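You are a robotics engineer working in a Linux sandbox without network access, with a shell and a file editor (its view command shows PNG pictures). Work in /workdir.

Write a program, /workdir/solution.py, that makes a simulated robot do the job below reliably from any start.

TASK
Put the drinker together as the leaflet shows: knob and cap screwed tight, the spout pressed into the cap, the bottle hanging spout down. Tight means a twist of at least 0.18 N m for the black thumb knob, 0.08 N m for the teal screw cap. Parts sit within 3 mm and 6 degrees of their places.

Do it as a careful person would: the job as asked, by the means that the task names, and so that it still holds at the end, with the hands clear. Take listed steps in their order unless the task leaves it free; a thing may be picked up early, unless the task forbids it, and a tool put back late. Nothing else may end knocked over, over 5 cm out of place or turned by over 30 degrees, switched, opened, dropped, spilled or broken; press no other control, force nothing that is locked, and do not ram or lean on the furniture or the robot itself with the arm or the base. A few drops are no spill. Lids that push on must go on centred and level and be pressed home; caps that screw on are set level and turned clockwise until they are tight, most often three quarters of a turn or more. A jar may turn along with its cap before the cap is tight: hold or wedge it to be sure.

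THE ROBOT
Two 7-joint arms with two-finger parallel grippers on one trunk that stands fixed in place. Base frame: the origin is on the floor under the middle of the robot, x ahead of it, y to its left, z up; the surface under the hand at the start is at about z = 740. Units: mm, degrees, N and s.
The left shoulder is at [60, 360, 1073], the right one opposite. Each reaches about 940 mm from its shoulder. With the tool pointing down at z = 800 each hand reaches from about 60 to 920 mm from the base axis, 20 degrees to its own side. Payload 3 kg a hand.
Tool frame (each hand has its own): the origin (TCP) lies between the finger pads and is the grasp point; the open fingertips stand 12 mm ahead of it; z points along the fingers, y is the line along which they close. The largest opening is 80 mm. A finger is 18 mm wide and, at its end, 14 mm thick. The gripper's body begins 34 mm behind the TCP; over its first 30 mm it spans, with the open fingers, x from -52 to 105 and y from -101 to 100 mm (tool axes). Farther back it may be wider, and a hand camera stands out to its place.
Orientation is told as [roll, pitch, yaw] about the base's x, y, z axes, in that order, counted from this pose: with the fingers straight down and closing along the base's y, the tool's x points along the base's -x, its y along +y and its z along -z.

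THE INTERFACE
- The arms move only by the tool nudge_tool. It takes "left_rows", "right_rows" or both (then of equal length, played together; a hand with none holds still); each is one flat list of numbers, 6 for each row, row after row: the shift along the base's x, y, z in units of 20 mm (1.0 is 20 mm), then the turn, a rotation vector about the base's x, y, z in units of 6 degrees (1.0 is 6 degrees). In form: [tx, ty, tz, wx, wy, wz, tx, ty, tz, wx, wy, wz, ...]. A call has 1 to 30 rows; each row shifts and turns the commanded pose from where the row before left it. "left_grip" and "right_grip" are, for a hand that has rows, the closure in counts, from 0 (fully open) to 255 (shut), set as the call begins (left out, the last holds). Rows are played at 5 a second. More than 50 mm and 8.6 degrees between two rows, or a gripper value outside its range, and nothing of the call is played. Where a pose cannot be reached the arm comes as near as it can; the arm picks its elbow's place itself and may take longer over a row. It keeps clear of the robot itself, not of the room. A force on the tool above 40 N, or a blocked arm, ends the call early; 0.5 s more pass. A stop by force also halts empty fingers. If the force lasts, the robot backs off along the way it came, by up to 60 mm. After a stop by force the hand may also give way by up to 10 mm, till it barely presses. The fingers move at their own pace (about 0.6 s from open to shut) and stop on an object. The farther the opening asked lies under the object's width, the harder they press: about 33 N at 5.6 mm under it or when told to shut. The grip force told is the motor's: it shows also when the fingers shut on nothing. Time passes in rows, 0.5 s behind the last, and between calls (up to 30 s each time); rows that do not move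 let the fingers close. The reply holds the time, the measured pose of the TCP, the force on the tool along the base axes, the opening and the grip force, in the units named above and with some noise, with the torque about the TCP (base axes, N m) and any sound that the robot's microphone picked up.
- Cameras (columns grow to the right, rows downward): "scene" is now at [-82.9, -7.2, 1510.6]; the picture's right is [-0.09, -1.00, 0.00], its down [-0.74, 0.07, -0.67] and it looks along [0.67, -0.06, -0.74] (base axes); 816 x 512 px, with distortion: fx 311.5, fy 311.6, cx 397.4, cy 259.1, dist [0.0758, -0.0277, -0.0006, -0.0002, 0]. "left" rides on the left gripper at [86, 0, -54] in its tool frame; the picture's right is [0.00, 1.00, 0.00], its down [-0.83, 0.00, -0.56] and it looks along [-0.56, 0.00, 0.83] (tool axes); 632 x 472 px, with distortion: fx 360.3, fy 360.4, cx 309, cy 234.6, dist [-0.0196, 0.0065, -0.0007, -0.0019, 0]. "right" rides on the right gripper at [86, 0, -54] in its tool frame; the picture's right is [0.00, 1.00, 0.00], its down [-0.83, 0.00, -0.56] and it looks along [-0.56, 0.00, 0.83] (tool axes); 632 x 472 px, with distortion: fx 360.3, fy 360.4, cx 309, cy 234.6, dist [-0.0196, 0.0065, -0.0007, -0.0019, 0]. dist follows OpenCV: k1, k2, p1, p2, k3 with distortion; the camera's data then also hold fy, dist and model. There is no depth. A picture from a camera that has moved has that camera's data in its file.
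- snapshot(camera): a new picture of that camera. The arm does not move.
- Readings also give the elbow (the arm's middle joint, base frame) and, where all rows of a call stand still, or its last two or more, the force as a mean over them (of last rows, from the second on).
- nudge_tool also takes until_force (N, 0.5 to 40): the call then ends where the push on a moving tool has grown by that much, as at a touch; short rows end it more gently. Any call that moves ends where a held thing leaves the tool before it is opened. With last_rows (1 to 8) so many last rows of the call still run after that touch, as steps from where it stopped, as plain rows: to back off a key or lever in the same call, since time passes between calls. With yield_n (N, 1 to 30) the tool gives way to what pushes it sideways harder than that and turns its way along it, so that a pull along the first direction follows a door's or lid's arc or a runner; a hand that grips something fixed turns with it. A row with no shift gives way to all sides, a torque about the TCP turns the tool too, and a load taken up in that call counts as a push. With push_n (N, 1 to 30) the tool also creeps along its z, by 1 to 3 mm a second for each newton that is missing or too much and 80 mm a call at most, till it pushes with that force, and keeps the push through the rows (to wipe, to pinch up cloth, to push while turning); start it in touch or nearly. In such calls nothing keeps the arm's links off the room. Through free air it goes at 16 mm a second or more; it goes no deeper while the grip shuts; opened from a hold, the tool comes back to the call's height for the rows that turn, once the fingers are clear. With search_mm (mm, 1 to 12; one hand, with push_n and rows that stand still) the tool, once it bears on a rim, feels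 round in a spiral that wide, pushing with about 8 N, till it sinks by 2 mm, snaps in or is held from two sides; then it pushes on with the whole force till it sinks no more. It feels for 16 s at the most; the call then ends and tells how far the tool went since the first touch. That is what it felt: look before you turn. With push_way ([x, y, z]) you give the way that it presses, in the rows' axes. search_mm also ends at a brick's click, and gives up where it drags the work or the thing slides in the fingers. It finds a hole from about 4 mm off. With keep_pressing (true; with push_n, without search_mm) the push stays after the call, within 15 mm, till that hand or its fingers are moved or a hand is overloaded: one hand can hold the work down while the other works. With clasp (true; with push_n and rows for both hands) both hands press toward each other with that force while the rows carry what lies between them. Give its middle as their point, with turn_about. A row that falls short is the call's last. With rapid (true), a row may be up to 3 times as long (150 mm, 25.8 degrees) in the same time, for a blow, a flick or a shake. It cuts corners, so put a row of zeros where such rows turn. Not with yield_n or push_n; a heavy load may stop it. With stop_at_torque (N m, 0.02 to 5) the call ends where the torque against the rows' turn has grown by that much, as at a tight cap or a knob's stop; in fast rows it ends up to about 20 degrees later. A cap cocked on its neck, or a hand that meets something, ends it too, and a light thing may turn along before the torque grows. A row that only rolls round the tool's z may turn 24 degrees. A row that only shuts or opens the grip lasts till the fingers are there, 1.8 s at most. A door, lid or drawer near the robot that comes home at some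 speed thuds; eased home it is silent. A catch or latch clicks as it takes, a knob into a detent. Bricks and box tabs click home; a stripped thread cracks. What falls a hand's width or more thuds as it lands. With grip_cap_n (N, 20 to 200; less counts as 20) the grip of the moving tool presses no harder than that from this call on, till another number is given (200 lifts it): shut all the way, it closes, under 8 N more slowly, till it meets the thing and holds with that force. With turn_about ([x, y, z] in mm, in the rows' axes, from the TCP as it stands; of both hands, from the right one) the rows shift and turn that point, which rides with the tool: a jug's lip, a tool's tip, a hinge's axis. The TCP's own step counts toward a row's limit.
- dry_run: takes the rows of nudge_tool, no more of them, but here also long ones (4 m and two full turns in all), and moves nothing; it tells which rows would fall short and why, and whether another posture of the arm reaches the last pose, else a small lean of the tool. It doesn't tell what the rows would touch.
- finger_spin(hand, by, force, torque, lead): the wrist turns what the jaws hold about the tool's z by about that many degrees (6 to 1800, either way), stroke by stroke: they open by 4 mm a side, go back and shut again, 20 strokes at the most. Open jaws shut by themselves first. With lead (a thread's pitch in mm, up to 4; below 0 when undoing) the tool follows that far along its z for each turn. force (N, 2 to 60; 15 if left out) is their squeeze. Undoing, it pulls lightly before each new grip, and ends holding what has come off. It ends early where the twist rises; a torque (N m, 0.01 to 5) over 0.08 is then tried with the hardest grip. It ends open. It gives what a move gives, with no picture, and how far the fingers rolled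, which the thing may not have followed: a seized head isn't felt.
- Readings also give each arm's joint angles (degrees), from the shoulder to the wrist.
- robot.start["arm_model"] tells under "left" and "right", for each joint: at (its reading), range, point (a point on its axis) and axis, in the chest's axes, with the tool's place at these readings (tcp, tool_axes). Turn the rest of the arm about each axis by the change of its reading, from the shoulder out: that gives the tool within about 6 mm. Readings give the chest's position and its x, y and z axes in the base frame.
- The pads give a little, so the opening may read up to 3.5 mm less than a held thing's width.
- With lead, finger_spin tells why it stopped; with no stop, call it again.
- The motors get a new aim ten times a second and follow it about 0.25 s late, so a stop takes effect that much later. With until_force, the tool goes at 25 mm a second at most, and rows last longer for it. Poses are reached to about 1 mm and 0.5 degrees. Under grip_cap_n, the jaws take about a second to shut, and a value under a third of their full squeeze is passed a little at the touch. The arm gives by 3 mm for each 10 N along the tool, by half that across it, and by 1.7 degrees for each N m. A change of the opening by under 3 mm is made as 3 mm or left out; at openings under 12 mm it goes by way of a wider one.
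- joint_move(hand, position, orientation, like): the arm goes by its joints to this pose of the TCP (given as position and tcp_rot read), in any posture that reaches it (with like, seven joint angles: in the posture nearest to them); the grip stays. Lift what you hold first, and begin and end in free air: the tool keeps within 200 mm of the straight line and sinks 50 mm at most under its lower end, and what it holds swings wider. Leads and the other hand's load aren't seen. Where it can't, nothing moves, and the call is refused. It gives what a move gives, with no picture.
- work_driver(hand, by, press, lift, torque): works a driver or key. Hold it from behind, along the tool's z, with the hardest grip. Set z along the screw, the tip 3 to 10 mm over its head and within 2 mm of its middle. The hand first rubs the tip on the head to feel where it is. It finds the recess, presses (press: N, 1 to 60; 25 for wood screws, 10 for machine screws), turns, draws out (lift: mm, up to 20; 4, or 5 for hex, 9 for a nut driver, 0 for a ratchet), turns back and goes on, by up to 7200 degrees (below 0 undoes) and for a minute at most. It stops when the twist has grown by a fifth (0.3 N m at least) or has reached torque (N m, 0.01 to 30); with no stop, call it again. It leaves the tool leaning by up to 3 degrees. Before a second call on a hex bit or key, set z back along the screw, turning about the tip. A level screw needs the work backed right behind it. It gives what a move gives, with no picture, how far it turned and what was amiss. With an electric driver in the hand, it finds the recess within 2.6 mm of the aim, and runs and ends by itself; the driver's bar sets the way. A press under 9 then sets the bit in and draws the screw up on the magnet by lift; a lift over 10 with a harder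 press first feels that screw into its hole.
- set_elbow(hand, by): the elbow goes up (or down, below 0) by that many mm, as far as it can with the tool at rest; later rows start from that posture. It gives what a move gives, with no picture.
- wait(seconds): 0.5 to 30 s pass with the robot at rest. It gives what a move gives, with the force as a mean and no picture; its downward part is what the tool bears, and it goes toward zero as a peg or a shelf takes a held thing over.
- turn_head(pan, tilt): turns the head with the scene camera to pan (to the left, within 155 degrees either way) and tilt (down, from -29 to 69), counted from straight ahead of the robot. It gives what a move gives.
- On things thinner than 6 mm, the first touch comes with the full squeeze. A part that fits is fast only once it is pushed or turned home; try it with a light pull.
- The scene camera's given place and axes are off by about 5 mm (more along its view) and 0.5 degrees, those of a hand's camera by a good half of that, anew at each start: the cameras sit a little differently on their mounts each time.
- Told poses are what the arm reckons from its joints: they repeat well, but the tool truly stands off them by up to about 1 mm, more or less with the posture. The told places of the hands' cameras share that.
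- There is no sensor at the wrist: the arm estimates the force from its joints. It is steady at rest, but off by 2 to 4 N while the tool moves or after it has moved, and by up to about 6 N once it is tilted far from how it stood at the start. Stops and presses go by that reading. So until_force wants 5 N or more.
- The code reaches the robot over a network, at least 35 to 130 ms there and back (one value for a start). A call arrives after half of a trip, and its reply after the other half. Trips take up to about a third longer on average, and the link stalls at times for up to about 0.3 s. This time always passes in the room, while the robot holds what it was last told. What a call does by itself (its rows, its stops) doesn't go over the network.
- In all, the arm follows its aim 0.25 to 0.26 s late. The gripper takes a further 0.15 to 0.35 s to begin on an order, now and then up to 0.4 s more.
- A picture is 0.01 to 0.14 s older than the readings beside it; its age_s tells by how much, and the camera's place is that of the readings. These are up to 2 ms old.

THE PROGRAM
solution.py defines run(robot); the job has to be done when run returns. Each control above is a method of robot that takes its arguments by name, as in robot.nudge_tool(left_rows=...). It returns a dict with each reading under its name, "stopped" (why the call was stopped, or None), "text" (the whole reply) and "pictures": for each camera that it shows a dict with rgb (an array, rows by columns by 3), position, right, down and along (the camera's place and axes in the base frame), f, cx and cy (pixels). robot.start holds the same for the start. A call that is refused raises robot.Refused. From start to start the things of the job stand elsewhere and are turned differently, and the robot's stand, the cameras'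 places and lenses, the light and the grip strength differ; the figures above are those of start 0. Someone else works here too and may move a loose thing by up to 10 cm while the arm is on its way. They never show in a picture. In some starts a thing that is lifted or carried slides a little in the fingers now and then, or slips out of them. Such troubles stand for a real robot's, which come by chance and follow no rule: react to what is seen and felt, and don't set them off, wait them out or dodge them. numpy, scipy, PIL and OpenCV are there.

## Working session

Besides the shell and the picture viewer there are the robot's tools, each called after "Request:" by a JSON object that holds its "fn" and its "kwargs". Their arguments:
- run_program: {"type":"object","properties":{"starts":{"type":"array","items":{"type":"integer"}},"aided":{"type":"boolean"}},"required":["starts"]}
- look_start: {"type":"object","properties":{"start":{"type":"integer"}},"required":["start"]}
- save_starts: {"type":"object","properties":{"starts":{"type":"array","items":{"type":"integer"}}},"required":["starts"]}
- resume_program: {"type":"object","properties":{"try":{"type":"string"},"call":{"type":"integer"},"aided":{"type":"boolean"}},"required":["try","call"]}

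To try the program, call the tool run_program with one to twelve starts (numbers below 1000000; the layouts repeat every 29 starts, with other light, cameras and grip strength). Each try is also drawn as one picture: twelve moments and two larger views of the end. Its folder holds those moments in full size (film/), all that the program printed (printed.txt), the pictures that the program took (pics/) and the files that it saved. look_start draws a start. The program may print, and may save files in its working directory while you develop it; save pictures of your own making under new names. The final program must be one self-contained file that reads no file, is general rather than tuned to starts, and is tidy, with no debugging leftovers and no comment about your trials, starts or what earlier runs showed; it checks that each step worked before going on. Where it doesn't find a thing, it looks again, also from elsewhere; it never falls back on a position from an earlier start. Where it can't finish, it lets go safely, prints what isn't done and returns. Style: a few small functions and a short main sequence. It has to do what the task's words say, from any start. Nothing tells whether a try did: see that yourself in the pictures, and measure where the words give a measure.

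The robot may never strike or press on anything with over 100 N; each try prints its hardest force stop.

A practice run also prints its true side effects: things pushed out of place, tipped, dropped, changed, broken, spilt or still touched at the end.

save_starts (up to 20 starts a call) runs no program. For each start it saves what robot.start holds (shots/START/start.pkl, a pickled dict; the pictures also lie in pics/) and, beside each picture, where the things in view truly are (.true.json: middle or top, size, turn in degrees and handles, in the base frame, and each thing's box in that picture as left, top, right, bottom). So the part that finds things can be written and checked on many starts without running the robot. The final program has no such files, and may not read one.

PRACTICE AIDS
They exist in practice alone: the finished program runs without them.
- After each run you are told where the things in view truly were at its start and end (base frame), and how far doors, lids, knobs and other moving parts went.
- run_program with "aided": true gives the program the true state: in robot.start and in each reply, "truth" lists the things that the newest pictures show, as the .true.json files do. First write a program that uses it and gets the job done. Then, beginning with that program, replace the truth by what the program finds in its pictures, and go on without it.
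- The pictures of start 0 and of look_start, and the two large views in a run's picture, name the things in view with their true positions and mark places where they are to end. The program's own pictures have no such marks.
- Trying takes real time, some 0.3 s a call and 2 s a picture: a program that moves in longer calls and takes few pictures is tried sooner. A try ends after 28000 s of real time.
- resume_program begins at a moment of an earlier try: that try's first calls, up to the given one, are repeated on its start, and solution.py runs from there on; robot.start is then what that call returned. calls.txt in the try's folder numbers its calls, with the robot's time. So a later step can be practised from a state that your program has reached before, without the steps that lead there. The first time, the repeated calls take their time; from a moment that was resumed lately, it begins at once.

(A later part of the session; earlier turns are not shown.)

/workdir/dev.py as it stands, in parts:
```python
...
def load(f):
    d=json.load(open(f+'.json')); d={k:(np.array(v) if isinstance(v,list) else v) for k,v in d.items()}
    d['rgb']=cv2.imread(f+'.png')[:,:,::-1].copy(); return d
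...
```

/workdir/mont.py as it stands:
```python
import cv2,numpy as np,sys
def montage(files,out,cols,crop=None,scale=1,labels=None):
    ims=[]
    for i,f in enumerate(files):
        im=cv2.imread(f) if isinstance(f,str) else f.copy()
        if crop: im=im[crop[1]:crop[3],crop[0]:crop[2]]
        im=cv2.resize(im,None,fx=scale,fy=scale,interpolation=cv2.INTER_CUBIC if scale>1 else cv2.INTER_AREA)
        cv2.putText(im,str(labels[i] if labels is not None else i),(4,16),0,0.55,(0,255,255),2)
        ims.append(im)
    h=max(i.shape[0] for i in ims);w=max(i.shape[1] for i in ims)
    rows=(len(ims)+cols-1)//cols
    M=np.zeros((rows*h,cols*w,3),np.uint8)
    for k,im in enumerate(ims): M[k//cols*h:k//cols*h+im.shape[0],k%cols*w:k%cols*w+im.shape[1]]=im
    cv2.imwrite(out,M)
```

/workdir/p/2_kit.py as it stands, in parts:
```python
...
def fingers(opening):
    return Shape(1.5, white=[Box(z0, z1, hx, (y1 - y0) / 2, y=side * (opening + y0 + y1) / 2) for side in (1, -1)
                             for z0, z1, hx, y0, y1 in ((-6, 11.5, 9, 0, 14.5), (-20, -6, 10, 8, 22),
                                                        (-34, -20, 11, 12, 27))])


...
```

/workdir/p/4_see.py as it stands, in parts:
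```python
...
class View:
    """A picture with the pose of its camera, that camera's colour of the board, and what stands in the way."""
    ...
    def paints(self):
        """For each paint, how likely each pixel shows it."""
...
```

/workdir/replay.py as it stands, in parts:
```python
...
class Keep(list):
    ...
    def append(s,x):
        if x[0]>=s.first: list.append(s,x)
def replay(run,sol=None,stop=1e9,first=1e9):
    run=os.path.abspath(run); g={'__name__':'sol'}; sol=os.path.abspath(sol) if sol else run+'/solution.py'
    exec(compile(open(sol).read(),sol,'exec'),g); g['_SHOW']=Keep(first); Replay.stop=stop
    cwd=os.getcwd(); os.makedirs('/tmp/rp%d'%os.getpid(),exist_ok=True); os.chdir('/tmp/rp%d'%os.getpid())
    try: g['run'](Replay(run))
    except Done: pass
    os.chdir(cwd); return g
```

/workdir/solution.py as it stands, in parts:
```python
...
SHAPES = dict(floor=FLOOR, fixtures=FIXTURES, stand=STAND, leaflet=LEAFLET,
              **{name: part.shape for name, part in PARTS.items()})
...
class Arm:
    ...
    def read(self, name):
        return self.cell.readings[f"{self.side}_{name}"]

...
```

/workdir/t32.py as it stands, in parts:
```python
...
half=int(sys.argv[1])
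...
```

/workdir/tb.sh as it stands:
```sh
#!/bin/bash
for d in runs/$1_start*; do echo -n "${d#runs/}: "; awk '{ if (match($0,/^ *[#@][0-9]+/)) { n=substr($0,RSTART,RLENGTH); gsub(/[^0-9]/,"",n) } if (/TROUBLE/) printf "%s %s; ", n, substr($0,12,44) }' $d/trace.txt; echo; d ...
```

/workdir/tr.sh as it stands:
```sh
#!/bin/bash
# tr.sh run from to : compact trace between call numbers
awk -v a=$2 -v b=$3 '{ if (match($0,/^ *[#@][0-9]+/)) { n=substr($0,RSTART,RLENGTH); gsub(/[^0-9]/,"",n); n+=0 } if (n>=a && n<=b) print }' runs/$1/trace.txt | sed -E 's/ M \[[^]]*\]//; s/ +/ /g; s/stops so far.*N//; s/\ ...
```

Request:
{"fn": "run_program", "kwargs": {"starts": [127,126,129,130,131,132,133,134,135,136,138,139], "aided": true}}

```text
start 127: the program ran to its end; ended at 994 s after 472 calls; force stops 0; side effects: none; picture: runs/028_start127/film.png
truly, at the start (base frame, mm): steel drip dish middle [733.0, 5.0, 764.0], turned 96.0 degrees; square wooden sleeve middle [750.0, -143.0, 785.0], turned -148.0 degrees; ring bracket middle [629.0, 301.0, 766.0], turned -171.0 degrees; drinker bottle middle [677.0, 76.0, 807.0], turned -163.0 degrees; black thumb knob middle [754.0, 228.0, 765.0], turned 122.0 degrees; teal screw cap middle [686.0, -327.0, 769.0], turned -141.0 degrees; steel spout middle [517.0, -76.0, 765.0], turned -143.0 degrees; drinker stand middle [623.0, -40.0, 814.0], turned -90.0 degrees; drinker kit board middle [623.0, -40.0, 759.0], turned -90.0 degrees; drinker leaflet middle [912.0, -143.0, 873.0], turned -87.0 degrees
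truly, at the end (base frame, mm): steel drip dish middle [607.0, -40.0, 778.0], turned -81.0 degrees; square wooden sleeve middle [661.0, -40.0, 799.0], turned -90.0 degrees; ring bracket middle [628.0, -40.0, 843.0], turned -90.0 degrees; drinker bottle middle [607.0, -40.0, 889.0], turned 136.0 degrees; black thumb knob middle [661.0, -40.0, 867.0], turned 82.0 degrees; steel spout middle [607.0, -40.0, 815.0], turned 118.0 degrees
Trouble: the dish is no longer where it was
Trouble: joint_move was refused: it found no way there; nothing moved
The drinker is put together.
real 1345s cpu 69s

start 126: the program ran to its end; ended at 921 s after 433 calls; force stops 0; side effects: none; picture: runs/028_start126/film.png
truly, at the start (base frame, mm): steel drip dish middle [497.0, 190.0, 764.0], turned 45.0 degrees; square wooden sleeve middle [735.0, 271.0, 752.0], turned 88.0 degrees; ring bracket middle [383.0, 187.0, 766.0], turned 176.0 degrees; drinker bottle middle [540.0, -165.0, 807.0], turned -61.0 degrees; black thumb knob middle [656.0, 87.0, 765.0], turned -88.0 degrees; teal screw cap middle [623.0, -264.0, 769.0], turned -27.0 degrees; steel spout middle [662.0, 36.0, 765.0], turned 170.0 degrees; drinker stand middle [523.0, 10.0, 814.0], turned -90.0 degrees; drinker kit board middle [523.0, 10.0, 759.0], turned -90.0 degrees; drinker leaflet middle [834.0, -4.0, 873.0], turned -93.0 degrees
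truly, at the end (base frame, mm): steel drip dish middle [506.0, 10.0, 778.0], turned -76.0 degrees; square wooden sleeve middle [560.0, 10.0, 799.0], turned 90.0 degrees; ring bracket middle [528.0, 10.0, 843.0], turned -90.0 degrees; drinker bottle middle [507.0, 10.0, 889.0], turned 152.0 degrees; teal screw cap middle [507.0, 10.0, 840.0], turned 87.0 degrees; steel spout middle [507.0, 10.0, 815.0], turned -116.0 degrees
Trouble: the other hand cannot take the sleeve
The drinker is put together.
real 1198s cpu 60s

start 129: the program ran to its end; ended at 957 s after 444 calls; force stops 0; side effects: none; picture: runs/028_start129/film.png
truly, at the start (base frame, mm): steel drip dish middle [511.0, -6.0, 764.0], turned -171.0 degrees; square wooden sleeve middle [538.0, 214.0, 785.0], turned -132.0 degrees; ring bracket middle [803.0, 235.0, 758.0], turned 97.0 degrees; drinker bottle middle [749.0, -49.0, 807.0], turned 101.0 degrees; black thumb knob middle [488.0, 65.0, 765.0], turned -121.0 degrees; teal screw cap middle [671.0, -246.0, 769.0], turned 93.0 degrees; steel spout middle [495.0, -94.0, 765.0], turned -61.0 degrees; drinker stand middle [623.0, -40.0, 814.0], turned -90.0 degrees; drinker kit board middle [623.0, -40.0, 759.0], turned -90.0 degrees
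truly, at the end (base frame, mm): steel drip dish middle [607.0, -40.0, 778.0], turned -52.0 degrees; square wooden sleeve middle [661.0, -40.0, 799.0], turned 1.0 degrees; ring bracket middle [628.0, -41.0, 843.0], turned -89.0 degrees; drinker bottle middle [607.0, -41.0, 889.0], turned -138.0 degrees; black thumb knob middle [661.0, -40.0, 867.0], turned -177.0 degrees
The drinker is put together.
real 1291s cpu 66s

start 130: the program ran to its end; ended at 1502 s after 859 calls; force stops 0; side effects: none; picture: runs/028_start130/film.png
truly, at the start (base frame, mm): steel drip dish middle [534.0, 261.0, 764.0], turned 4.0 degrees; square wooden sleeve middle [582.0, 351.0, 785.0], turned -73.0 degrees; ring bracket middle [535.0, 148.0, 766.0], turned -170.0 degrees; drinker bottle middle [677.0, -199.0, 807.0], turned 165.0 degrees; black thumb knob middle [669.0, 329.0, 765.0], turned -121.0 degrees; teal screw cap middle [701.0, 121.0, 769.0], turned 60.0 degrees; steel spout middle [767.0, -80.0, 765.0], turned -86.0 degrees; drinker stand middle [623.0, 10.0, 814.0], turned -90.0 degrees; drinker kit board middle [623.0, 10.0, 759.0], turned -90.0 degrees
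truly, at the end (base frame, mm): steel drip dish middle [534.0, 261.0, 764.0], turned 4.0 degrees; square wooden sleeve middle [582.0, 351.0, 785.0], turned -73.0 degrees; ring bracket middle [535.0, 148.0, 766.0], turned -170.0 degrees; drinker bottle middle [677.0, -199.0, 807.0], turned 165.0 degrees; black thumb knob middle [669.0, 329.0, 765.0], turned -121.0 degrees; teal screw cap middle [701.0, 121.0, 769.0], turned 60.0 degrees; steel spout middle [767.0, -80.0, 765.0], turned -86.0 degrees
Trouble: the dish was not found
Trouble: the dish was not found
Trouble: the dish was not found
Trouble: the dish was not found
Trouble: the dish was not found
Trouble: the dish was not found
Trouble: the dish was not found
Trouble: the dish was not found
Trouble: the dish was not found
Trouble: the dish was not found
Not done: set the dish into its ring, slide the sleeve over the post, set the bracket on the post, screw the knob tight, screw the cap tight, press the spout into the cap, hang the bottle
real 1584s cpu 137s

start 131: the program ran to its end; ended at 1486 s after 856 calls; force stops 0; side effects: none; picture: runs/028_start131/film.png
truly, at the start (base frame, mm): steel drip dish middle [502.0, -82.0, 764.0], turned -36.0 degrees; square wooden sleeve middle [757.0, -50.0, 785.0], turned -125.0 degrees; ring bracket middle [596.0, 189.0, 766.0], turned 57.0 degrees; drinker bottle middle [571.0, -255.0, 807.0], turned 53.0 degrees; black thumb knob middle [719.0, 15.0, 765.0], turned -61.0 degrees; teal screw cap middle [572.0, -192.0, 769.0], turned -117.0 degrees; steel spout middle [739.0, 100.0, 765.0], turned -162.0 degrees; drinker stand middle [623.0, 60.0, 814.0], turned -90.0 degrees; drinker kit board middle [623.0, 60.0, 759.0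], turned -90.0 degrees
truly, at the end (base frame, mm): steel drip dish middle [606.0, 61.0, 778.0], turned -135.0 degrees; square wooden sleeve middle [661.0, 60.0, 799.0], turned 179.0 degrees; ring bracket middle [628.0, 60.0, 843.0], turned -91.0 degrees; drinker bottle middle [571.0, -255.0, 807.0], turned 53.0 degrees; black thumb knob middle [661.0, 59.0, 867.0], turned -38.0 degrees; teal screw cap middle [513.0, -99.0, 769.0], turned 147.0 degrees; steel spout middle [739.0, 98.0, 765.0], turned -72.0 degrees
Trouble: the knob is no longer where it was
Trouble: joint_move was refused: it found no way there; nothing moved
Trouble: joint_move was refused: it found no way there; nothing moved
Trouble: joint_move was refused: it found no way there; nothing moved
Trouble: joint_move was refused: it found no way there; nothing moved
Trouble: the left arm cannot follow its way
Trouble: joint_move was refused: it found no way there; nothing moved
Trouble: joint_move was refused: it found no way there; nothing moved
Trouble: joint_move was refused: it found no way there; nothing moved
Trouble: joint_move was refused: it found no way there; nothing moved
Trouble: joint_move was refused: it found no way there; nothing moved
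Not done: screw the cap tight, press the spout into the cap, hang the bottle
real 1690s cpu 105s

start 132: the program ran to its end; ended at 945 s after 450 calls; force stops 0; side effects: none; picture: runs/028_start132/film.png
truly, at the start (base frame, mm): steel drip dish middle [394.0, 71.0, 764.0], turned 160.0 degrees; square wooden sleeve middle [473.0, 248.0, 785.0], turned -5.0 degrees; ring bracket middle [592.0, 165.0, 766.0], turned 150.0 degrees; drinker bottle middle [431.0, -252.0, 807.0], turned 110.0 degrees; black thumb knob middle [518.0, -2.0, 765.0], turned -162.0 degrees; teal screw cap middle [630.0, -98.0, 769.0], turned 64.0 degrees; steel spout middle [373.0, -122.0, 765.0], turned -131.0 degrees; drinker stand middle [523.0, -90.0, 814.0], turned -90.0 degrees; drinker kit board middle [523.0, -90.0, 759.0], turned -90.0 degrees; drinker leaflet middle [815.0, -172.0, 873.0], turned -90.0 degrees
truly, at the end (base frame, mm): steel drip dish middle [507.0, -90.0, 778.0], turned 84.0 degrees; square wooden sleeve middle [561.0, -90.0, 799.0], turned -91.0 degrees; ring bracket middle [528.0, -90.0, 843.0], turned -91.0 degrees; drinker bottle middle [507.0, -90.0, 889.0], turned -172.0 degrees; black thumb knob middle [561.0, -91.0, 867.0], turned -9.0 degrees; steel spout middle [507.0, -90.0, 815.0], turned -95.0 degrees
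Trouble: the knob is no longer where it was
Trouble: the spout slipped out of the fingers
The drinker is put together.
real 1262s cpu 68s

start 133: the program ran to its end; ended at 1301 s after 625 calls; force stops 0; side effects: none; picture: runs/028_start133/film.png
truly, at the start (base frame, mm): steel drip dish middle [794.0, -52.0, 764.0], turned -39.0 degrees; square wooden sleeve middle [610.0, 320.0, 785.0], turned 160.0 degrees; ring bracket middle [697.0, 360.0, 766.0], turned -151.0 degrees; drinker bottle middle [538.0, 90.0, 807.0], turned 147.0 degrees; black thumb knob middle [812.0, 31.0, 765.0], turned -99.0 degrees; teal screw cap middle [760.0, -284.0, 769.0], turned 143.0 degrees; steel spout middle [696.0, -167.0, 765.0], turned -47.0 degrees; drinker stand middle [673.0, 10.0, 814.0], turned -90.0 degrees; drinker kit board middle [673.0, 10.0, 759.0], turned -90.0 degrees
truly, at the end (base frame, mm): steel drip dish middle [657.0, 10.0, 778.0], turned 106.0 degrees; square wooden sleeve middle [711.0, 10.0, 799.0], turned -91.0 degrees; ring bracket middle [678.0, 10.0, 843.0], turned -91.0 degrees; drinker bottle middle [658.0, 10.0, 889.0], turned -153.0 degrees; black thumb knob middle [711.0, 10.0, 867.0], turned -62.0 degrees
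Trouble: there is no way to take the knob
Trouble: there is no way to take the knob
Trouble: there is no way to take the knob
Trouble: there is no way to take the knob
Trouble: there is no way to take the knob
Trouble: the spout slipped out of the fingers
Trouble: the spout slipped out of the fingers
The drinker is put together.
real 1647s cpu 147s

start 134: the program ran to its end; ended at 921 s after 426 calls; force stops 0; side effects: none; picture: runs/028_start134/film.png
truly, at the start (base frame, mm): steel drip dish middle [571.0, 176.0, 764.0], turned -108.0 degrees; square wooden sleeve middle [434.0, -29.0, 785.0], turned -95.0 degrees; ring bracket middle [658.0, 353.0, 766.0], turned -97.0 degrees; drinker bottle middle [577.0, -128.0, 807.0], turned -86.0 degrees; black thumb knob middle [577.0, 349.0, 765.0], turned 2.0 degrees; teal screw cap middle [705.0, -125.0, 769.0], turned 90.0 degrees; steel spout middle [704.0, 80.0, 765.0], turned 11.0 degrees; drinker stand middle [573.0, 60.0, 814.0], turned -90.0 degrees; drinker kit board middle [573.0, 60.0, 759.0], turned -90.0 degrees; drinker leaflet middle [871.0, 100.0, 873.0], turned -98.0 degrees
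truly, at the end (base frame, mm): steel drip dish middle [557.0, 60.0, 778.0], turned 161.0 degrees; square wooden sleeve middle [611.0, 59.0, 799.0], turned -91.0 degrees; ring bracket middle [578.0, 60.0, 843.0], turned -91.0 degrees; drinker bottle middle [558.0, 61.0, 889.0], turned -144.0 degrees; black thumb knob middle [611.0, 59.0, 867.0], turned -70.0 degrees; teal screw cap middle [558.0, 61.0, 840.0], turned -26.0 degrees; steel spout middle [558.0, 61.0, 815.0], turned -101.0 degrees
The drinker is put together.
real 1177s cpu 58s

start 135: the program ran to its end; ended at 850 s after 364 calls; force stops 0; side effects: none; picture: runs/028_start135/film.png
truly, at the start (base frame, mm): steel drip dish middle [440.0, 107.0, 764.0], turned -64.0 degrees; square wooden sleeve middle [510.0, 223.0, 785.0], turned 91.0 degrees; ring bracket middle [394.0, -77.0, 754.0], turned 90.0 degrees; drinker bottle middle [499.0, -334.0, 807.0], turned -14.0 degrees; black thumb knob middle [557.0, 296.0, 765.0], turned -145.0 degrees; teal screw cap middle [646.0, 57.0, 769.0], turned -127.0 degrees; steel spout middle [583.0, -197.0, 765.0], turned 32.0 degrees; drinker stand middle [523.0, -40.0, 814.0], turned -90.0 degrees; drinker leaflet middle [818.0, -67.0, 873.0], turned -95.0 degrees; drinker kit board middle [523.0, -40.0, 759.0], turned -90.0 degrees
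truly, at the end (base frame, mm): steel drip dish middle [507.0, -40.0, 778.0], turned 176.0 degrees; ring bracket middle [528.0, -40.0, 843.0], turned -91.0 degrees; drinker bottle middle [507.0, -39.0, 889.0], turned -20.0 degrees; black thumb knob middle [561.0, -41.0, 867.0], turned 126.0 degrees
The drinker is put together.
real 1102s cpu 49s

start 136: the program ran to its end; ended at 895 s after 422 calls; force stops 0; side effects: none; picture: runs/028_start136/film.png
truly, at the start (base frame, mm): steel drip dish middle [516.0, 236.0, 764.0], turned 99.0 degrees; square wooden sleeve middle [501.0, 93.0, 785.0], turned 42.0 degrees; ring bracket middle [657.0, 386.0, 769.0], turned -68.0 degrees; drinker bottle middle [681.0, -204.0, 807.0], turned 65.0 degrees; black thumb knob middle [541.0, 402.0, 765.0], turned -128.0 degrees; teal screw cap middle [578.0, -205.0, 769.0], turned -139.0 degrees; steel spout middle [568.0, 9.0, 765.0], turned -59.0 degrees; drinker stand middle [623.0, 110.0, 814.0], turned -90.0 degrees; drinker kit board middle [623.0, 110.0, 759.0], turned -90.0 degrees
truly, at the end (base frame, mm): steel drip dish middle [606.0, 110.0, 778.0], turned -7.0 degrees; square wooden sleeve middle [661.0, 109.0, 799.0], turned -1.0 degrees; ring bracket middle [628.0, 110.0, 843.0], turned -91.0 degrees; drinker bottle middle [607.0, 111.0, 889.0], turned -170.0 degrees; black thumb knob middle [661.0, 109.0, 867.0], turned 162.0 degrees; teal screw cap middle [607.0, 111.0, 840.0], turned 46.0 degrees; steel spout middle [607.0, 111.0, 815.0], turned -81.0 degrees
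Trouble: the bottle slipped out of the fingers
The drinker is put together.
real 1169s cpu 59s

start 138: the program ran to its end; ended at 1001 s after 519 calls; force stops 0; side effects: none; picture: runs/028_start138/film.png
truly, at the start (base frame, mm): steel drip dish middle [581.0, 335.0, 764.0], turned -80.0 degrees; square wooden sleeve middle [618.0, -96.0, 785.0], turned 65.0 degrees; ring bracket middle [635.0, 220.0, 766.0], turned -90.0 degrees; drinker bottle middle [691.0, -100.0, 807.0], turned -40.0 degrees; black thumb knob middle [447.0, 10.0, 765.0], turned -171.0 degrees; teal screw cap middle [445.0, -205.0, 769.0], turned -148.0 degrees; steel spout middle [548.0, -306.0, 765.0], turned -86.0 degrees; drinker stand middle [573.0, 10.0, 814.0], turned -90.0 degrees; drinker kit board middle [573.0, 10.0, 759.0], turned -90.0 degrees; drinker leaflet middle [865.0, 21.0, 873.0], turned -86.0 degrees
truly, at the end (base frame, mm): steel drip dish middle [557.0, 11.0, 778.0], turned 159.0 degrees; square wooden sleeve middle [611.0, 9.0, 799.0], turned -91.0 degrees; ring bracket middle [578.0, 10.0, 843.0], turned -91.0 degrees; drinker bottle middle [691.0, -100.0, 807.0], turned -40.0 degrees; black thumb knob middle [611.0, 9.0, 867.0], turned 167.0 degrees; teal screw cap middle [445.0, -205.0, 769.0], turned -148.0 degrees; steel spout middle [550.0, -306.0, 765.0], turned 3.0 degrees
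Trouble: the right arm has no clear way
Trouble: the right arm has no clear way
Trouble: the right arm has no clear way
Trouble: the right arm has no clear way
Trouble: the right arm has no clear way
Trouble: the right arm has no clear way
Trouble: the right arm has no clear way
Trouble: the right arm has no clear way
Trouble: the right arm has no clear way
Trouble: the right arm has no clear way
Not done: screw the cap tight, press the spout into the cap, hang the bottle
real 1135s cpu 78s

start 139: the program ran to its end; ended at 930 s after 449 calls; force stops 0; side effects: none; picture: runs/028_start139/film.png
truly, at the start (base frame, mm): steel drip dish middle [397.0, 2.0, 764.0], turned 62.0 degrees; square wooden sleeve middle [666.0, 203.0, 785.0], turned 123.0 degrees; ring bracket middle [553.0, 358.0, 766.0], turned 75.0 degrees; drinker bottle middle [385.0, 90.0, 807.0], turned -47.0 degrees; black thumb knob middle [667.0, -121.0, 765.0], turned -111.0 degrees; teal screw cap middle [481.0, -180.0, 769.0], turned -134.0 degrees; steel spout middle [431.0, -258.0, 765.0], turned 119.0 degrees; drinker stand middle [523.0, 10.0, 814.0], turned -90.0 degrees; drinker kit board middle [523.0, 10.0, 759.0], turned -90.0 degrees; drinker leaflet middle [820.0, -14.0, 873.0], turned -83.0 degrees
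truly, at the end (base frame, mm): steel drip dish middle [507.0, 10.0, 778.0], turned -14.0 degrees; ring bracket middle [529.0, 10.0, 843.0], turned -91.0 degrees; drinker bottle middle [507.0, 10.0, 889.0], turned 16.0 degrees; black thumb knob middle [561.0, 9.0, 867.0], turned -117.0 degrees; steel spout middle [507.0, 10.0, 815.0], turned 105.0 degrees
Trouble: the bracket slipped out of the fingers
Trouble: the spout slipped out of the fingers
The drinker is put together.
real 1269s cpu 71s
```

```bash
cd /workdir && ./tb.sh 028 | head -80; ./tr.sh 028_start130 0 70 200 | grep -v '^   #' | head -50
```

```text
028_start126: 106 the other hand cannot take the sleeve; 
028_start127: 57 the dish is no longer where it was; 128 joint_move was refused: it found no way ther; 142 joint_move was refused: it found no way ther; 
028_start129: 
028_start130: 118 the dish was not found; 200 the dish was not found; 282 the dish was not found; 364 the dish was not found; 446 the dish was not found; 528 the dish was not found; 610 the dish was not found; 692 the dish was not found; 774 the dish was not found; 856 the dish was not found; 
028_start131: 181 the knob is no longer where it was; 295 joint_move was refused: it found no way ther; 308 joint_move was refused: it found no way ther; 355 joint_move was refused: it found no way ther; 368 joint_move was refused: it found no way ther; 415 joint_move was refused: it found no way ther; 428 joint_move was refused: it found no way ther; 475 joint_move was refused: it found no way ther; 488 joint_move was refused: it found no way ther; 535 joint_move was refused: it found no way ther; 548 the left arm cannot follow its way; 594 joint_move was refused: it found no way ther; 607 joint_move was refused: it found no way ther; 654 joint_move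 was refused: it found no way ther; 667 joint_move was refused: it found no way ther; 714 joint_move was refused: it found no way ther; 727 joint_move was refused: it found no way ther; 774 joint_move was refused: it found no way ther; 787 joint_move was refused: it found no way ther; 834 joint_move was refused: it found no way ther; 847 joint_move was refused: it found no way ther; 
028_start132: 192 the knob is no longer where it was; 376 the spout slipped out of the fingers; 
028_start133: 174 there is no way to take the knob; 202 there is no way to take the knob; 230 there is no way to take the knob; 258 there is no way to take the knob; 286 there is no way to take the knob; 518 the spout slipped out of the fingers; 552 the spout slipped out of the fingers; 
028_start134: 
028_start135: 
028_start136: 241 the bottle slipped out of the fingers; 
028_start138: 246 the right arm has no clear way; 276 the right arm has no clear way; 306 the right arm has no clear way; 336 the right arm has no clear way; 366 the right arm has no clear way; 396 the right arm has no clear way; 426 the right arm has no clear way; 456 the right arm has no clear way; 486 the right arm has no clear way; 516 the right arm has no clear way; 
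028_start139: 144 the bracket slipped out of the fingers; 376 the spout slipped out of the fingers; 
 #1 joint l [450.2 399.8 1106.9] [-0.1 -0.1 0. ] F [0.9 1.7 -1.7] op 80.0 
 #2 joint r [449.8 -399.9 1107. ] [-0.2 0.1 0.1] F [2.2 0.1 -0.1] op 80.0 
 #4 joint l [670.1 196.3 1144.1] [-0.2 21.9 -0.1] F [1.5 2.3 -1.5] op 80.0 
 #5 nudge l [670.1 196.2 1144.2] [-0.2 21.9 -0.1] F [1.4 2. -1.7] op 25.6 {'left_grip': 175} 
 #8 nudge l [670.1 196.2 1144.2] [-0.2 21.9 -0.1] F [1.4 2. -1.7] op 70.3 {'left_grip': 31} 
 #11 joint r [669.9 -164.6 1144.1] [0.2 21.9 -0.1] F [0.2 -1.1 0.2] op 80.0 
 #12 nudge r [669.8 -164.6 1144.2] [0.2 21.9 -0.1] F [0. -1.2 0.2] op 25.4 {'right_grip': 175} 
 #15 nudge r [669.8 -164.6 1144.2] [0.2 21.9 -0.1] F [0.1 -1.1 0.3] op 70.8 {'right_grip': 31} 
 @17 judge stand n1 v2 score 0.50 err [-0.1 0.5 -1.1] tilt 0/0 at [623. 10. 814.]
 @17 judge bracket n16 v2 score 0.54 err [-0.6 -0.2 -1.3] tilt 18/18 at [535. 148. 766.]
 @17 judge sleeve n0 v2 score 0.00 None
 @17 judge bottle n7 v2 score 0.48 err [0.5 1.1 -1.7] tilt 0/0 at [677. -199. 807.]
 @17 judge dish n6 v2 score 0.19 err [-47.4 96.3 -1.1] tilt 0/0 at [534. 261. 764.]
 @17 judge knob n15 v2 score 0.59 err [-1.6 1.2 -0.7] tilt 0/0 at [669. 329. 765.]
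 @17 judge cap n12 v2 score 0.76 err [-0.1 0.9 -1. ] tilt 0/0 at [701. 121. 769.]
 @17 judge spout n8 v2 score 0.54 err [0.5 0.9 -1.2] tilt 88/90 at [767. -80. 765.]
 #18 joint r [519.7 -395. 1106.1] [0.1 0.1 0. ] F [0.8 0.3 -0.1] op 70.8 
 #19 joint l [593. 27.2 956.4] [0.1 4.9 -30.1] F [0.9 1.4 -0.8] op 70.3 
 #22 joint l [656.8 10.5 956.6] [0. 4.8 180. ] F [-2.6 0.7 0.2] op 70.3 
 #25 joint l [588.5 -49.9 942.9] [0. -10.1 60.2] F [-1. 0. 0.6] op 70.3 
 #28 joint l [519.8 404.9 1107.3] [-0.1 0.2 0.1] F [-0.5 2.2 -1.7] op 70.3 
 #29 joint r [594.3 -6.3 957.6] [0.1 5.1 30.1] F [0.9 -1.7 -3.4] op 70.8 
 #32 joint r [657.6 10.5 957.9] [0. 4.7 -179.9] F [0.3 1.2 -0.4] op 70.8 
 #35 joint r [588.4 70.7 944.6] [0. -9.9 -60.2] F [0.5 -1. 0.2] op 70.8 
 #38 joint r [520.2 -394.8 1107.3] [0.1 -0.2 0. ] F [0.8 0.6 -0.4] op 70.8 
 #39 joint l [660.2 190.2 1143.4] [0. 21.9 0.1] F [2.3 2.2 -3. ] op 70.3 
 #42 joint r [660.2 -169.7 1144. ] [-0.1 22. 0. ] F [1.3 0.6 -0.7] op 70.8 
 @44 judge bracket n1 v2 score 0.55 err [-0.1 -0.5 -0.5] tilt 18/18 at [535. 148. 766.]
 @44 judge sleeve n0 v2 score 0.00 None
 @44 judge bottle n1 v2 score 0.54 err [0.8 0.4 -2.2] tilt 1/0 at [677. -199. 807.]
 @44 judge dish n1 v2 score 0.17 err [-47.6 96. -1.2] tilt 5/0 at [534. 261. 764.]
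 @44 judge dish n8 v2 score 0.17 err [-46.6 70.8 -0.1] tilt 0/0 at [534. 261. 764.]
 @44 judge knob n1 v2 score 0.61 err [-0.3 0.2 -0.7] tilt 2/0 at [669. 329. 765.]
 @44 judge cap n1 v2 score 0.78 err [-0.2 0.2 -0.3] tilt 1/0 at [701. 121. 769.]
 @44 judge spout n1 v2 score 0.56 err [0.5 0.4 -0.7] tilt 90/90 at [767. -80. 765.]
 #45 joint r [520.2 -395.2 1107.1] [0.2 0.2 0. ] F [1.4 2. -0.6] op 70.8 
 #46 joint l [487.1 297.6 907.7] [-0.2 5. 90.1] F [-0.6 1.9 0.7] op 70.3 
 #49 joint l [487.1 365.4 907.8] [-0.1 4.9 -90. ] F [-1.7 1. -3. ] op 70.3 
 @51 judge dish n3 v2 score 0.12 err [-45.4 71.1 -0.2] tilt 0/0 at [534. 261. 764.]
 #52 joint l [590.2 69.9 1143.8] [0. 21.9 0.1] F [1.7 1.3 -1. ] op 70.3 
 #55 joint l [519.2 405. 1106.6] [0.1 0.2 0.2] F [1.3 -0.9 -0.7] op 70.3 
 #56 joint r [591.1 -49.8 1143.8] [-0.2 21.9 -0.2] F [0.6 -0.5 -0.8] op 70.8 
 @58 judge bracket n1 v2 score 0.55 err [0. -0.6 -1.2] tilt 18/18 at [535. 148. 766.]
 @58 judge sleeve n12 v2 score 0.61 err [-0.6 -0.3 -0.2] tilt 0/0 at [582. 351. 785.]
 @58 judge bottle n1 v2 score 0.55 err [1.4 -0.2 -1.7] tilt 1/0 at [677. -199. 807.]
 @58 judge dish n12 v2 score 0.19 err [-55.2 66.3 -0.2] tilt 0/0 at [534. 261. 764.]
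 @58 judge knob n1 v2 score 0.55 err [-0.4 0.4 -0.8] tilt 2/0 at [669. 329. 765.]
 @58 judge cap n1 v2 score 0.77 err [0. 0.3 -1.1] tilt 1/0 at [701. 121. 769.]
 @58 judge spout n1 v2 score 0.55 err [1. 0.1 -0.9] tilt 90/90 at [767. -80. 765.]
 #59 joint r [519.7 -395.1 1106.6] [0.1 0.1 -0.1] F [1.3 -0.1 0.6] op 70.8 
```

```bash
cd /workdir && cat show.py replay.py tr.sh tb.sh cap.py lib.py ed.py
```

```text
"""show.py RUN first last [names]: overlays of the fits between two call numbers"""
from lib import *
from replay import replay
g=replay(sys.argv[1],None,int(sys.argv[3]),int(sys.argv[2])); ims=[];lab=[]
for n,name,f,shape,views in g['_SHOW']:
    if n>=int(sys.argv[2]) and (len(sys.argv)<5 or name in sys.argv[4].split(',')):
        for v,scr in views:
            v.screens=scr; ims.append(draw(v,[(shape,f.pose)],int(os.environ.get('SZ',220)))); lab.append(f'{n} {name[:7]} {f.score:.2f}')
montage(ims,'v/a.png',1400//int(os.environ.get('SZ',220)),labels=lab)
"""replay.py RUN [solution]: runs a program on the recorded replies of a run (dev only)"""
import sys,os,pickle,cv2,numpy as np
class Done(BaseException): pass
class Replay:
    replay=True
    class Refused(Exception): pass
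    def __init__(s,run):
        s.log=pickle.load(open(run+'/log.pkl','rb')); s.i=0; s.start=s.dec(s.log[0][2])
    def dec(s,r):
        r=dict(r)
        if r.get('pictures'): r['pictures']={c:dict(p,rgb=cv2.imdecode(p['rgb'],1)) for c,p in r['pictures'].items()}
        return r
    def __getattr__(s,name):
        def call(**k):
            s.i+=1
            if s.i>=len(s.log) or s.i>getattr(Replay,'stop',1e9): raise Done
            n,k0,r=s.log[s.i]
            if n!=name: print('DIVERGED at',s.i,n,name); raise Done
            if isinstance(r,str): raise s.Refused(r)
            return s.dec(r)
        return call
class Keep(list):
    def __init__(s,first): s.first=first
    def append(s,x):
        if x[0]>=s.first: list.append(s,x)
def replay(run,sol=None,stop=1e9,first=1e9):
    run=os.path.abspath(run); g={'__name__':'sol'}; sol=os.path.abspath(sol) if sol else run+'/solution.py'
    exec(compile(open(sol).read(),sol,'exec'),g); g['_SHOW']=Keep(first); Replay.stop=stop
    cwd=os.getcwd(); os.makedirs('/tmp/rp%d'%os.getpid(),exist_ok=True); os.chdir('/tmp/rp%d'%os.getpid())
    try: g['run'](Replay(run))
    except Done: pass
    os.chdir(cwd); return g
#!/bin/bash
# tr.sh run from to : compact trace between call numbers
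awk -v a=$2 -v b=$3 '{ if (match($0,/^ *[#@][0-9]+/)) { n=substr($0,RSTART,RLENGTH); gsub(/[^0-9]/,"",n); n+=0 } if (n>=a && n<=b) print }' runs/$1/trace.txt | sed -E 's/ M \[[^]]*\]//; s/ +/ /g; s/stops so far.*N//; s/\[ /[/g; s/ [0-9]+s (joint|nudge|finge)/ \1/; s/ [0-9.]+s$//; s/stopped in row ([0-9]+) \((left|right) hand\)/row \1/' | cut -c1-${4:-210}
#!/bin/bash
for d in runs/$1_start*; do echo -n "${d#runs/}: "; awk '{ if (match($0,/^ *[#@][0-9]+/)) { n=substr($0,RSTART,RLENGTH); gsub(/[^0-9]/,"",n) } if (/TROUBLE/) printf "%s %s; ", n, substr($0,12,44) }' $d/trace.txt; echo; done
"""cap.py RUN...: captures the in_hand cases of runs into bench/"""
import sys,pickle,os,numpy as np,cv2
from replay import replay
for run in sys.argv[1:]:
    s=open(run+'/solution.py').read()
    s+='''
_CASES=[]
_ih2=in_hand
def _name(shape): return next((n for n,p in SHAPES.items() if p is shape),None)
def _pack(v): return dict(rgb=cv2.imencode('.png',np.uint8(v.rgb))[1],f=v.focal[0],fy=v.focal[1],cx=v.centre[0],cy=v.centre[1],dist=v.dist,pose=v.pose,green=v.green,screens=[(_name(sh) or float(round(2*(sh.solids[0].mid[1]-sh.solids[0].half[1]))),P) for sh,P in v.screens])
def in_hand(shape,tool,grasp,views):
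    f=_ih2(shape,tool,grasp,views); n=_name(shape)
    _CASES.append(dict(call=len(_R.log)-1,name=n,tool=tool,grasp=grasp,view=_pack(views[0]),truth=dict(_true(n) or {}),score=f.score,pose=f.pose)); return f
'''
    p='/tmp/s%d.py'%os.getpid(); open(p,'w').write(s); g=replay(run,p,int(os.environ.get('STOP',1e9)))
    pickle.dump(g['_CASES'],open('bench/'+os.path.basename(run)+'.pkl','wb')); print(run,len(g['_CASES']))
import os,glob,time,sys,pickle
for _f in sorted(glob.glob('/workdir/p/[0-9]*.py')): exec(compile(open(_f).read(),_f,'exec'))
from mont import montage
np.set_printoptions(precision=2,suppress=True,linewidth=200)
NAMES={'drinker stand':'stand','teal screw cap':'cap','steel spout':'spout','drinker bottle':'bottle','ring bracket':'bracket','square wooden sleeve':'sleeve','steel drip dish':'dish','black thumb knob':'knob'}
def draw(view,things,s=3,pad=15,gamma=.75,full=False):
    px=np.vstack([view.pixels(sh.hull,P) for sh,P in things])
    lo=np.clip(px.min(0)-pad,0,view.limit).astype(int); hi=np.clip(px.max(0)+pad,0,view.limit).astype(int)
    if full: lo=np.zeros(2,int); hi=view.limit
    if (hi-lo).min()<4: return np.zeros((20,20,3),np.uint8)
    if s>20: s=s/(hi-lo).max()
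    im=(255*(view.rgb[lo[1]:hi[1],lo[0]:hi[0],::-1]/255)**gamma).astype(np.uint8)
    im=cv2.resize(im,None,fx=s,fy=s,interpolation=cv2.INTER_CUBIC)
    for sh,P in things:
        p,t=view.edges(sh,P)
        for u in (view.pixels(p,P)-lo+.5)*s-.5: cv2.circle(im,tuple(np.round(u*16).astype(int)),10,(255,0,255),-1,cv2.LINE_AA,4)
    return cv2.rotate(im,cv2.ROTATE_180)
def sub(f,*pairs):
    s=open(f).read()
    for a,b in pairs:
        assert s.count(a)==1,(f,a,s.count(a))
        s=s.replace(a,b)
    open(f,'w').write(s)
```

```bash
cd /workdir && ls runs/028_start130/pics | head -30; python3 - <<'E'
import cv2,glob,numpy as np
fs=sorted(glob.glob('/workdir/runs/028_start130/pics/*left.png'))
print(fs[:10])
ims=[cv2.rotate(cv2.imread(f),cv2.ROTATE_180) for f in (fs[2],fs[6],fs[7],fs[9])]
cv2.imwrite('/workdir/v/a.png',np.vstack([np.hstack(ims[:2]),np.hstack(ims[2:])]))
E
```

```text
000_left.json
000_left.png
000_right.json
000_right.png
000_scene.json
000_scene.png
003_scene.json
003_scene.png
008_left.json
008_left.png
011_left.json
011_left.png
016_right.json
016_right.png
020_right.json
020_right.png
025_left.json
025_left.png
029_left.json
029_left.png
033_left.json
033_left.png
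038_right.json
038_right.png
042_right.json
042_right.png
046_right.json
046_right.png
051_left.json
051_left.png
['/workdir/runs/028_start130/pics/000_left.png', '/workdir/runs/028_start130/pics/008_left.png', '/workdir/runs/028_start130/pics/011_left.png', '/workdir/runs/028_start130/pics/025_left.png', '/workdir/runs/028_start130/pics/029_left.png', '/workdir/runs/028_start130/pics/033_left.png', '/workdir/runs/028_start130/pics/051_left.png', '/workdir/runs/028_start130/pics/060_left.png', '/workdir/runs/028_start130/pics/064_left.png', '/workdir/runs/028_start130/pics/068_left.png']
```

View /workdir/v/a.png

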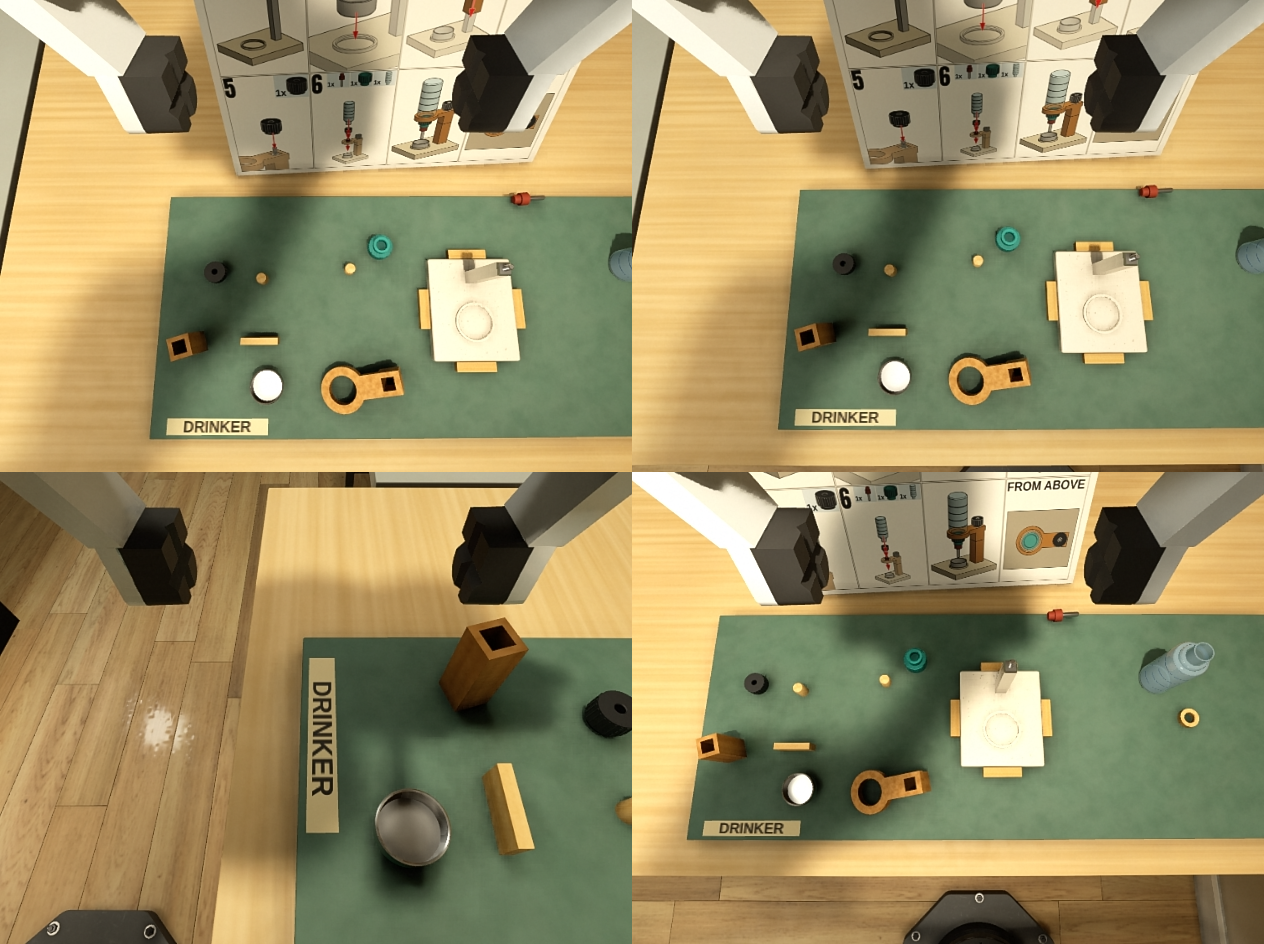

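```bash
cd /workdir && cat > t50.py <<'E'
"""t50.py RUN stop: captures views given to find_loose_parts"""
import sys,pickle,os,numpy as np,cv2
from replay import replay
run=sys.argv[1]
s=open(run+'/solution.py').read()
s+='''
_CASES=[]
_fl=find_loose_parts
def _name(shape): return next((n for n,p in SHAPES.items() if p is shape),None)
def _pack(v): return dict(rgb=cv2.imencode('.png',np.uint8(v.rgb))[1],f=v.focal[0],fy=v.focal[1],cx=v.centre[0],cy=v.centre[1],dist=v.dist,pose=v.pose,green=v.green,screens=[(_name(sh) or float(round(2*(sh.solids[0].mid[1]-sh.solids[0].half[1]))),P) for sh,P in v.screens[:2]])
def find_loose_parts(cell,views):
    _CASES.append(dict(call=len(_R.log)-1,views=[_pack(v) for v in views],places=dict(cell.places),truth={k:dict(v) for k,v in _R.truth.items()},loose=list(cell.loose)))
    if len(_CASES)>=%d: raise _Done
    _fl(cell,views)
'''%int(sys.argv[2])
s+='\nfrom replay import Done as _Done\n'
p='/tmp/s%d.py'%os.getpid(); open(p,'w').write(s); g=replay(run,p)
os.makedirs('fbench',exist_ok=True)
pickle.dump(g['_CASES'],open('fbench/'+os.path.basename(run)+'.pkl','wb')); print(run,len(g['_CASES']))
E
OMP_NUM_THREADS=1 timeout 300 python3 t50.py runs/028_start130 4; ls; ls runs | wc -l; du -sh runs
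```

```text
runs/028_start130 4
__pycache__
b.sh
base.py
bench
cap.py
data.py
dev.py
devlib.py
devtail.py
ed.py
exp_common.py
exp_run.py
fbench
label.py
lib.py
lst.py
mont.py
p
pics
r26.sh
replay.py
runs
shots
show.py
shw.py
solution.py
src
start0
t1.py
t10.py
t11.py
t12.py
t13.py
t14.py
t15.py
t16.py
t17.py
t18.py
t19.py
t2.py
t20.py
t21.py
t22.py
t23.py
t24.py
t25.py
t26.py
t27.py
t28.py
t29.py
t3.py
t30.py
t31.py
t32.py
t4.py
t40.py
t41.py
t42.py
t43.py
t44.py
t45.py
t46.py
t47.py
t48.py
t5.py
t50.py
t6.py
t7.py
t8.py
t9.py
tb.sh
tr.sh
v
114
6.0G	runs
```

```bash
cd /workdir && cat > fb.py <<'E'
from lib import *
def unpack(d):
    pic=dict(d,rgb=cv2.imdecode(d['rgb'],1))
    return View(pic,d['pose'],d['green'],[(SHAPES[n] if isinstance(n,str) else fingers(round(n)),P) for n,P in d['screens']])
E
cat > t51.py <<'E'
from fb import *
C=pickle.load(open('fbench/028_start130.pkl','rb'))
v=unpack(C[1]['views'][0]); print(np.exp(v.green)-6)
ims=[v.rgb[...,::-1].astype(np.uint8)]+[cv2.cvtColor(np.uint8(255*v.paints[n]),cv2.COLOR_GRAY2BGR) for n in('steel','wood','blue')]
ims=[cv2.rotate(i,cv2.ROTATE_180) for i in ims]
cv2.imwrite('v/a.png',np.vstack([np.hstack(ims[:2]),np.hstack(ims[2:])]))
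r=v.rgb[::-1,::-1]; L=(v.log-v.green)[::-1,::-1]
for p in[(376,263),(376,250),(336,190),(336,178),(328,180),(344,185),(310,210),(310,230),(290,450),(330,465)]:
    l=L[p]; print(p,r[p],l[1].round(2),(l[::2]-l[1]).round(2))
E
timeout 200 python3 t51.py
```

```text
[117.22 139.61 105.25]
(376, 263) [255. 255. 251.] 0.58 [0.17 0.25]
(376, 250) [251. 244. 224.] 0.46 [0.2  0.18]
(336, 190) [77. 47. 12.] -1.04 [ 0.63 -0.84]
(336, 178) [3. 2. 1.] -2.99 [0.43 0.12]
(328, 180) [141.  98.  47.] -0.41 [ 0.53 -0.42]
(344, 185) [146. 101.  49.] -0.37 [ 0.52 -0.41]
(310, 210) [42. 53. 35.] -0.89 [-0.05 -0.09]
(310, 230) [47. 60. 41.] -0.8 [-0.05 -0.07]
(290, 450) [255. 244. 210.] 0.54 [0.21 0.12]
(330, 465) [247. 234. 198.] 0.47 [0.22 0.1 ]
```

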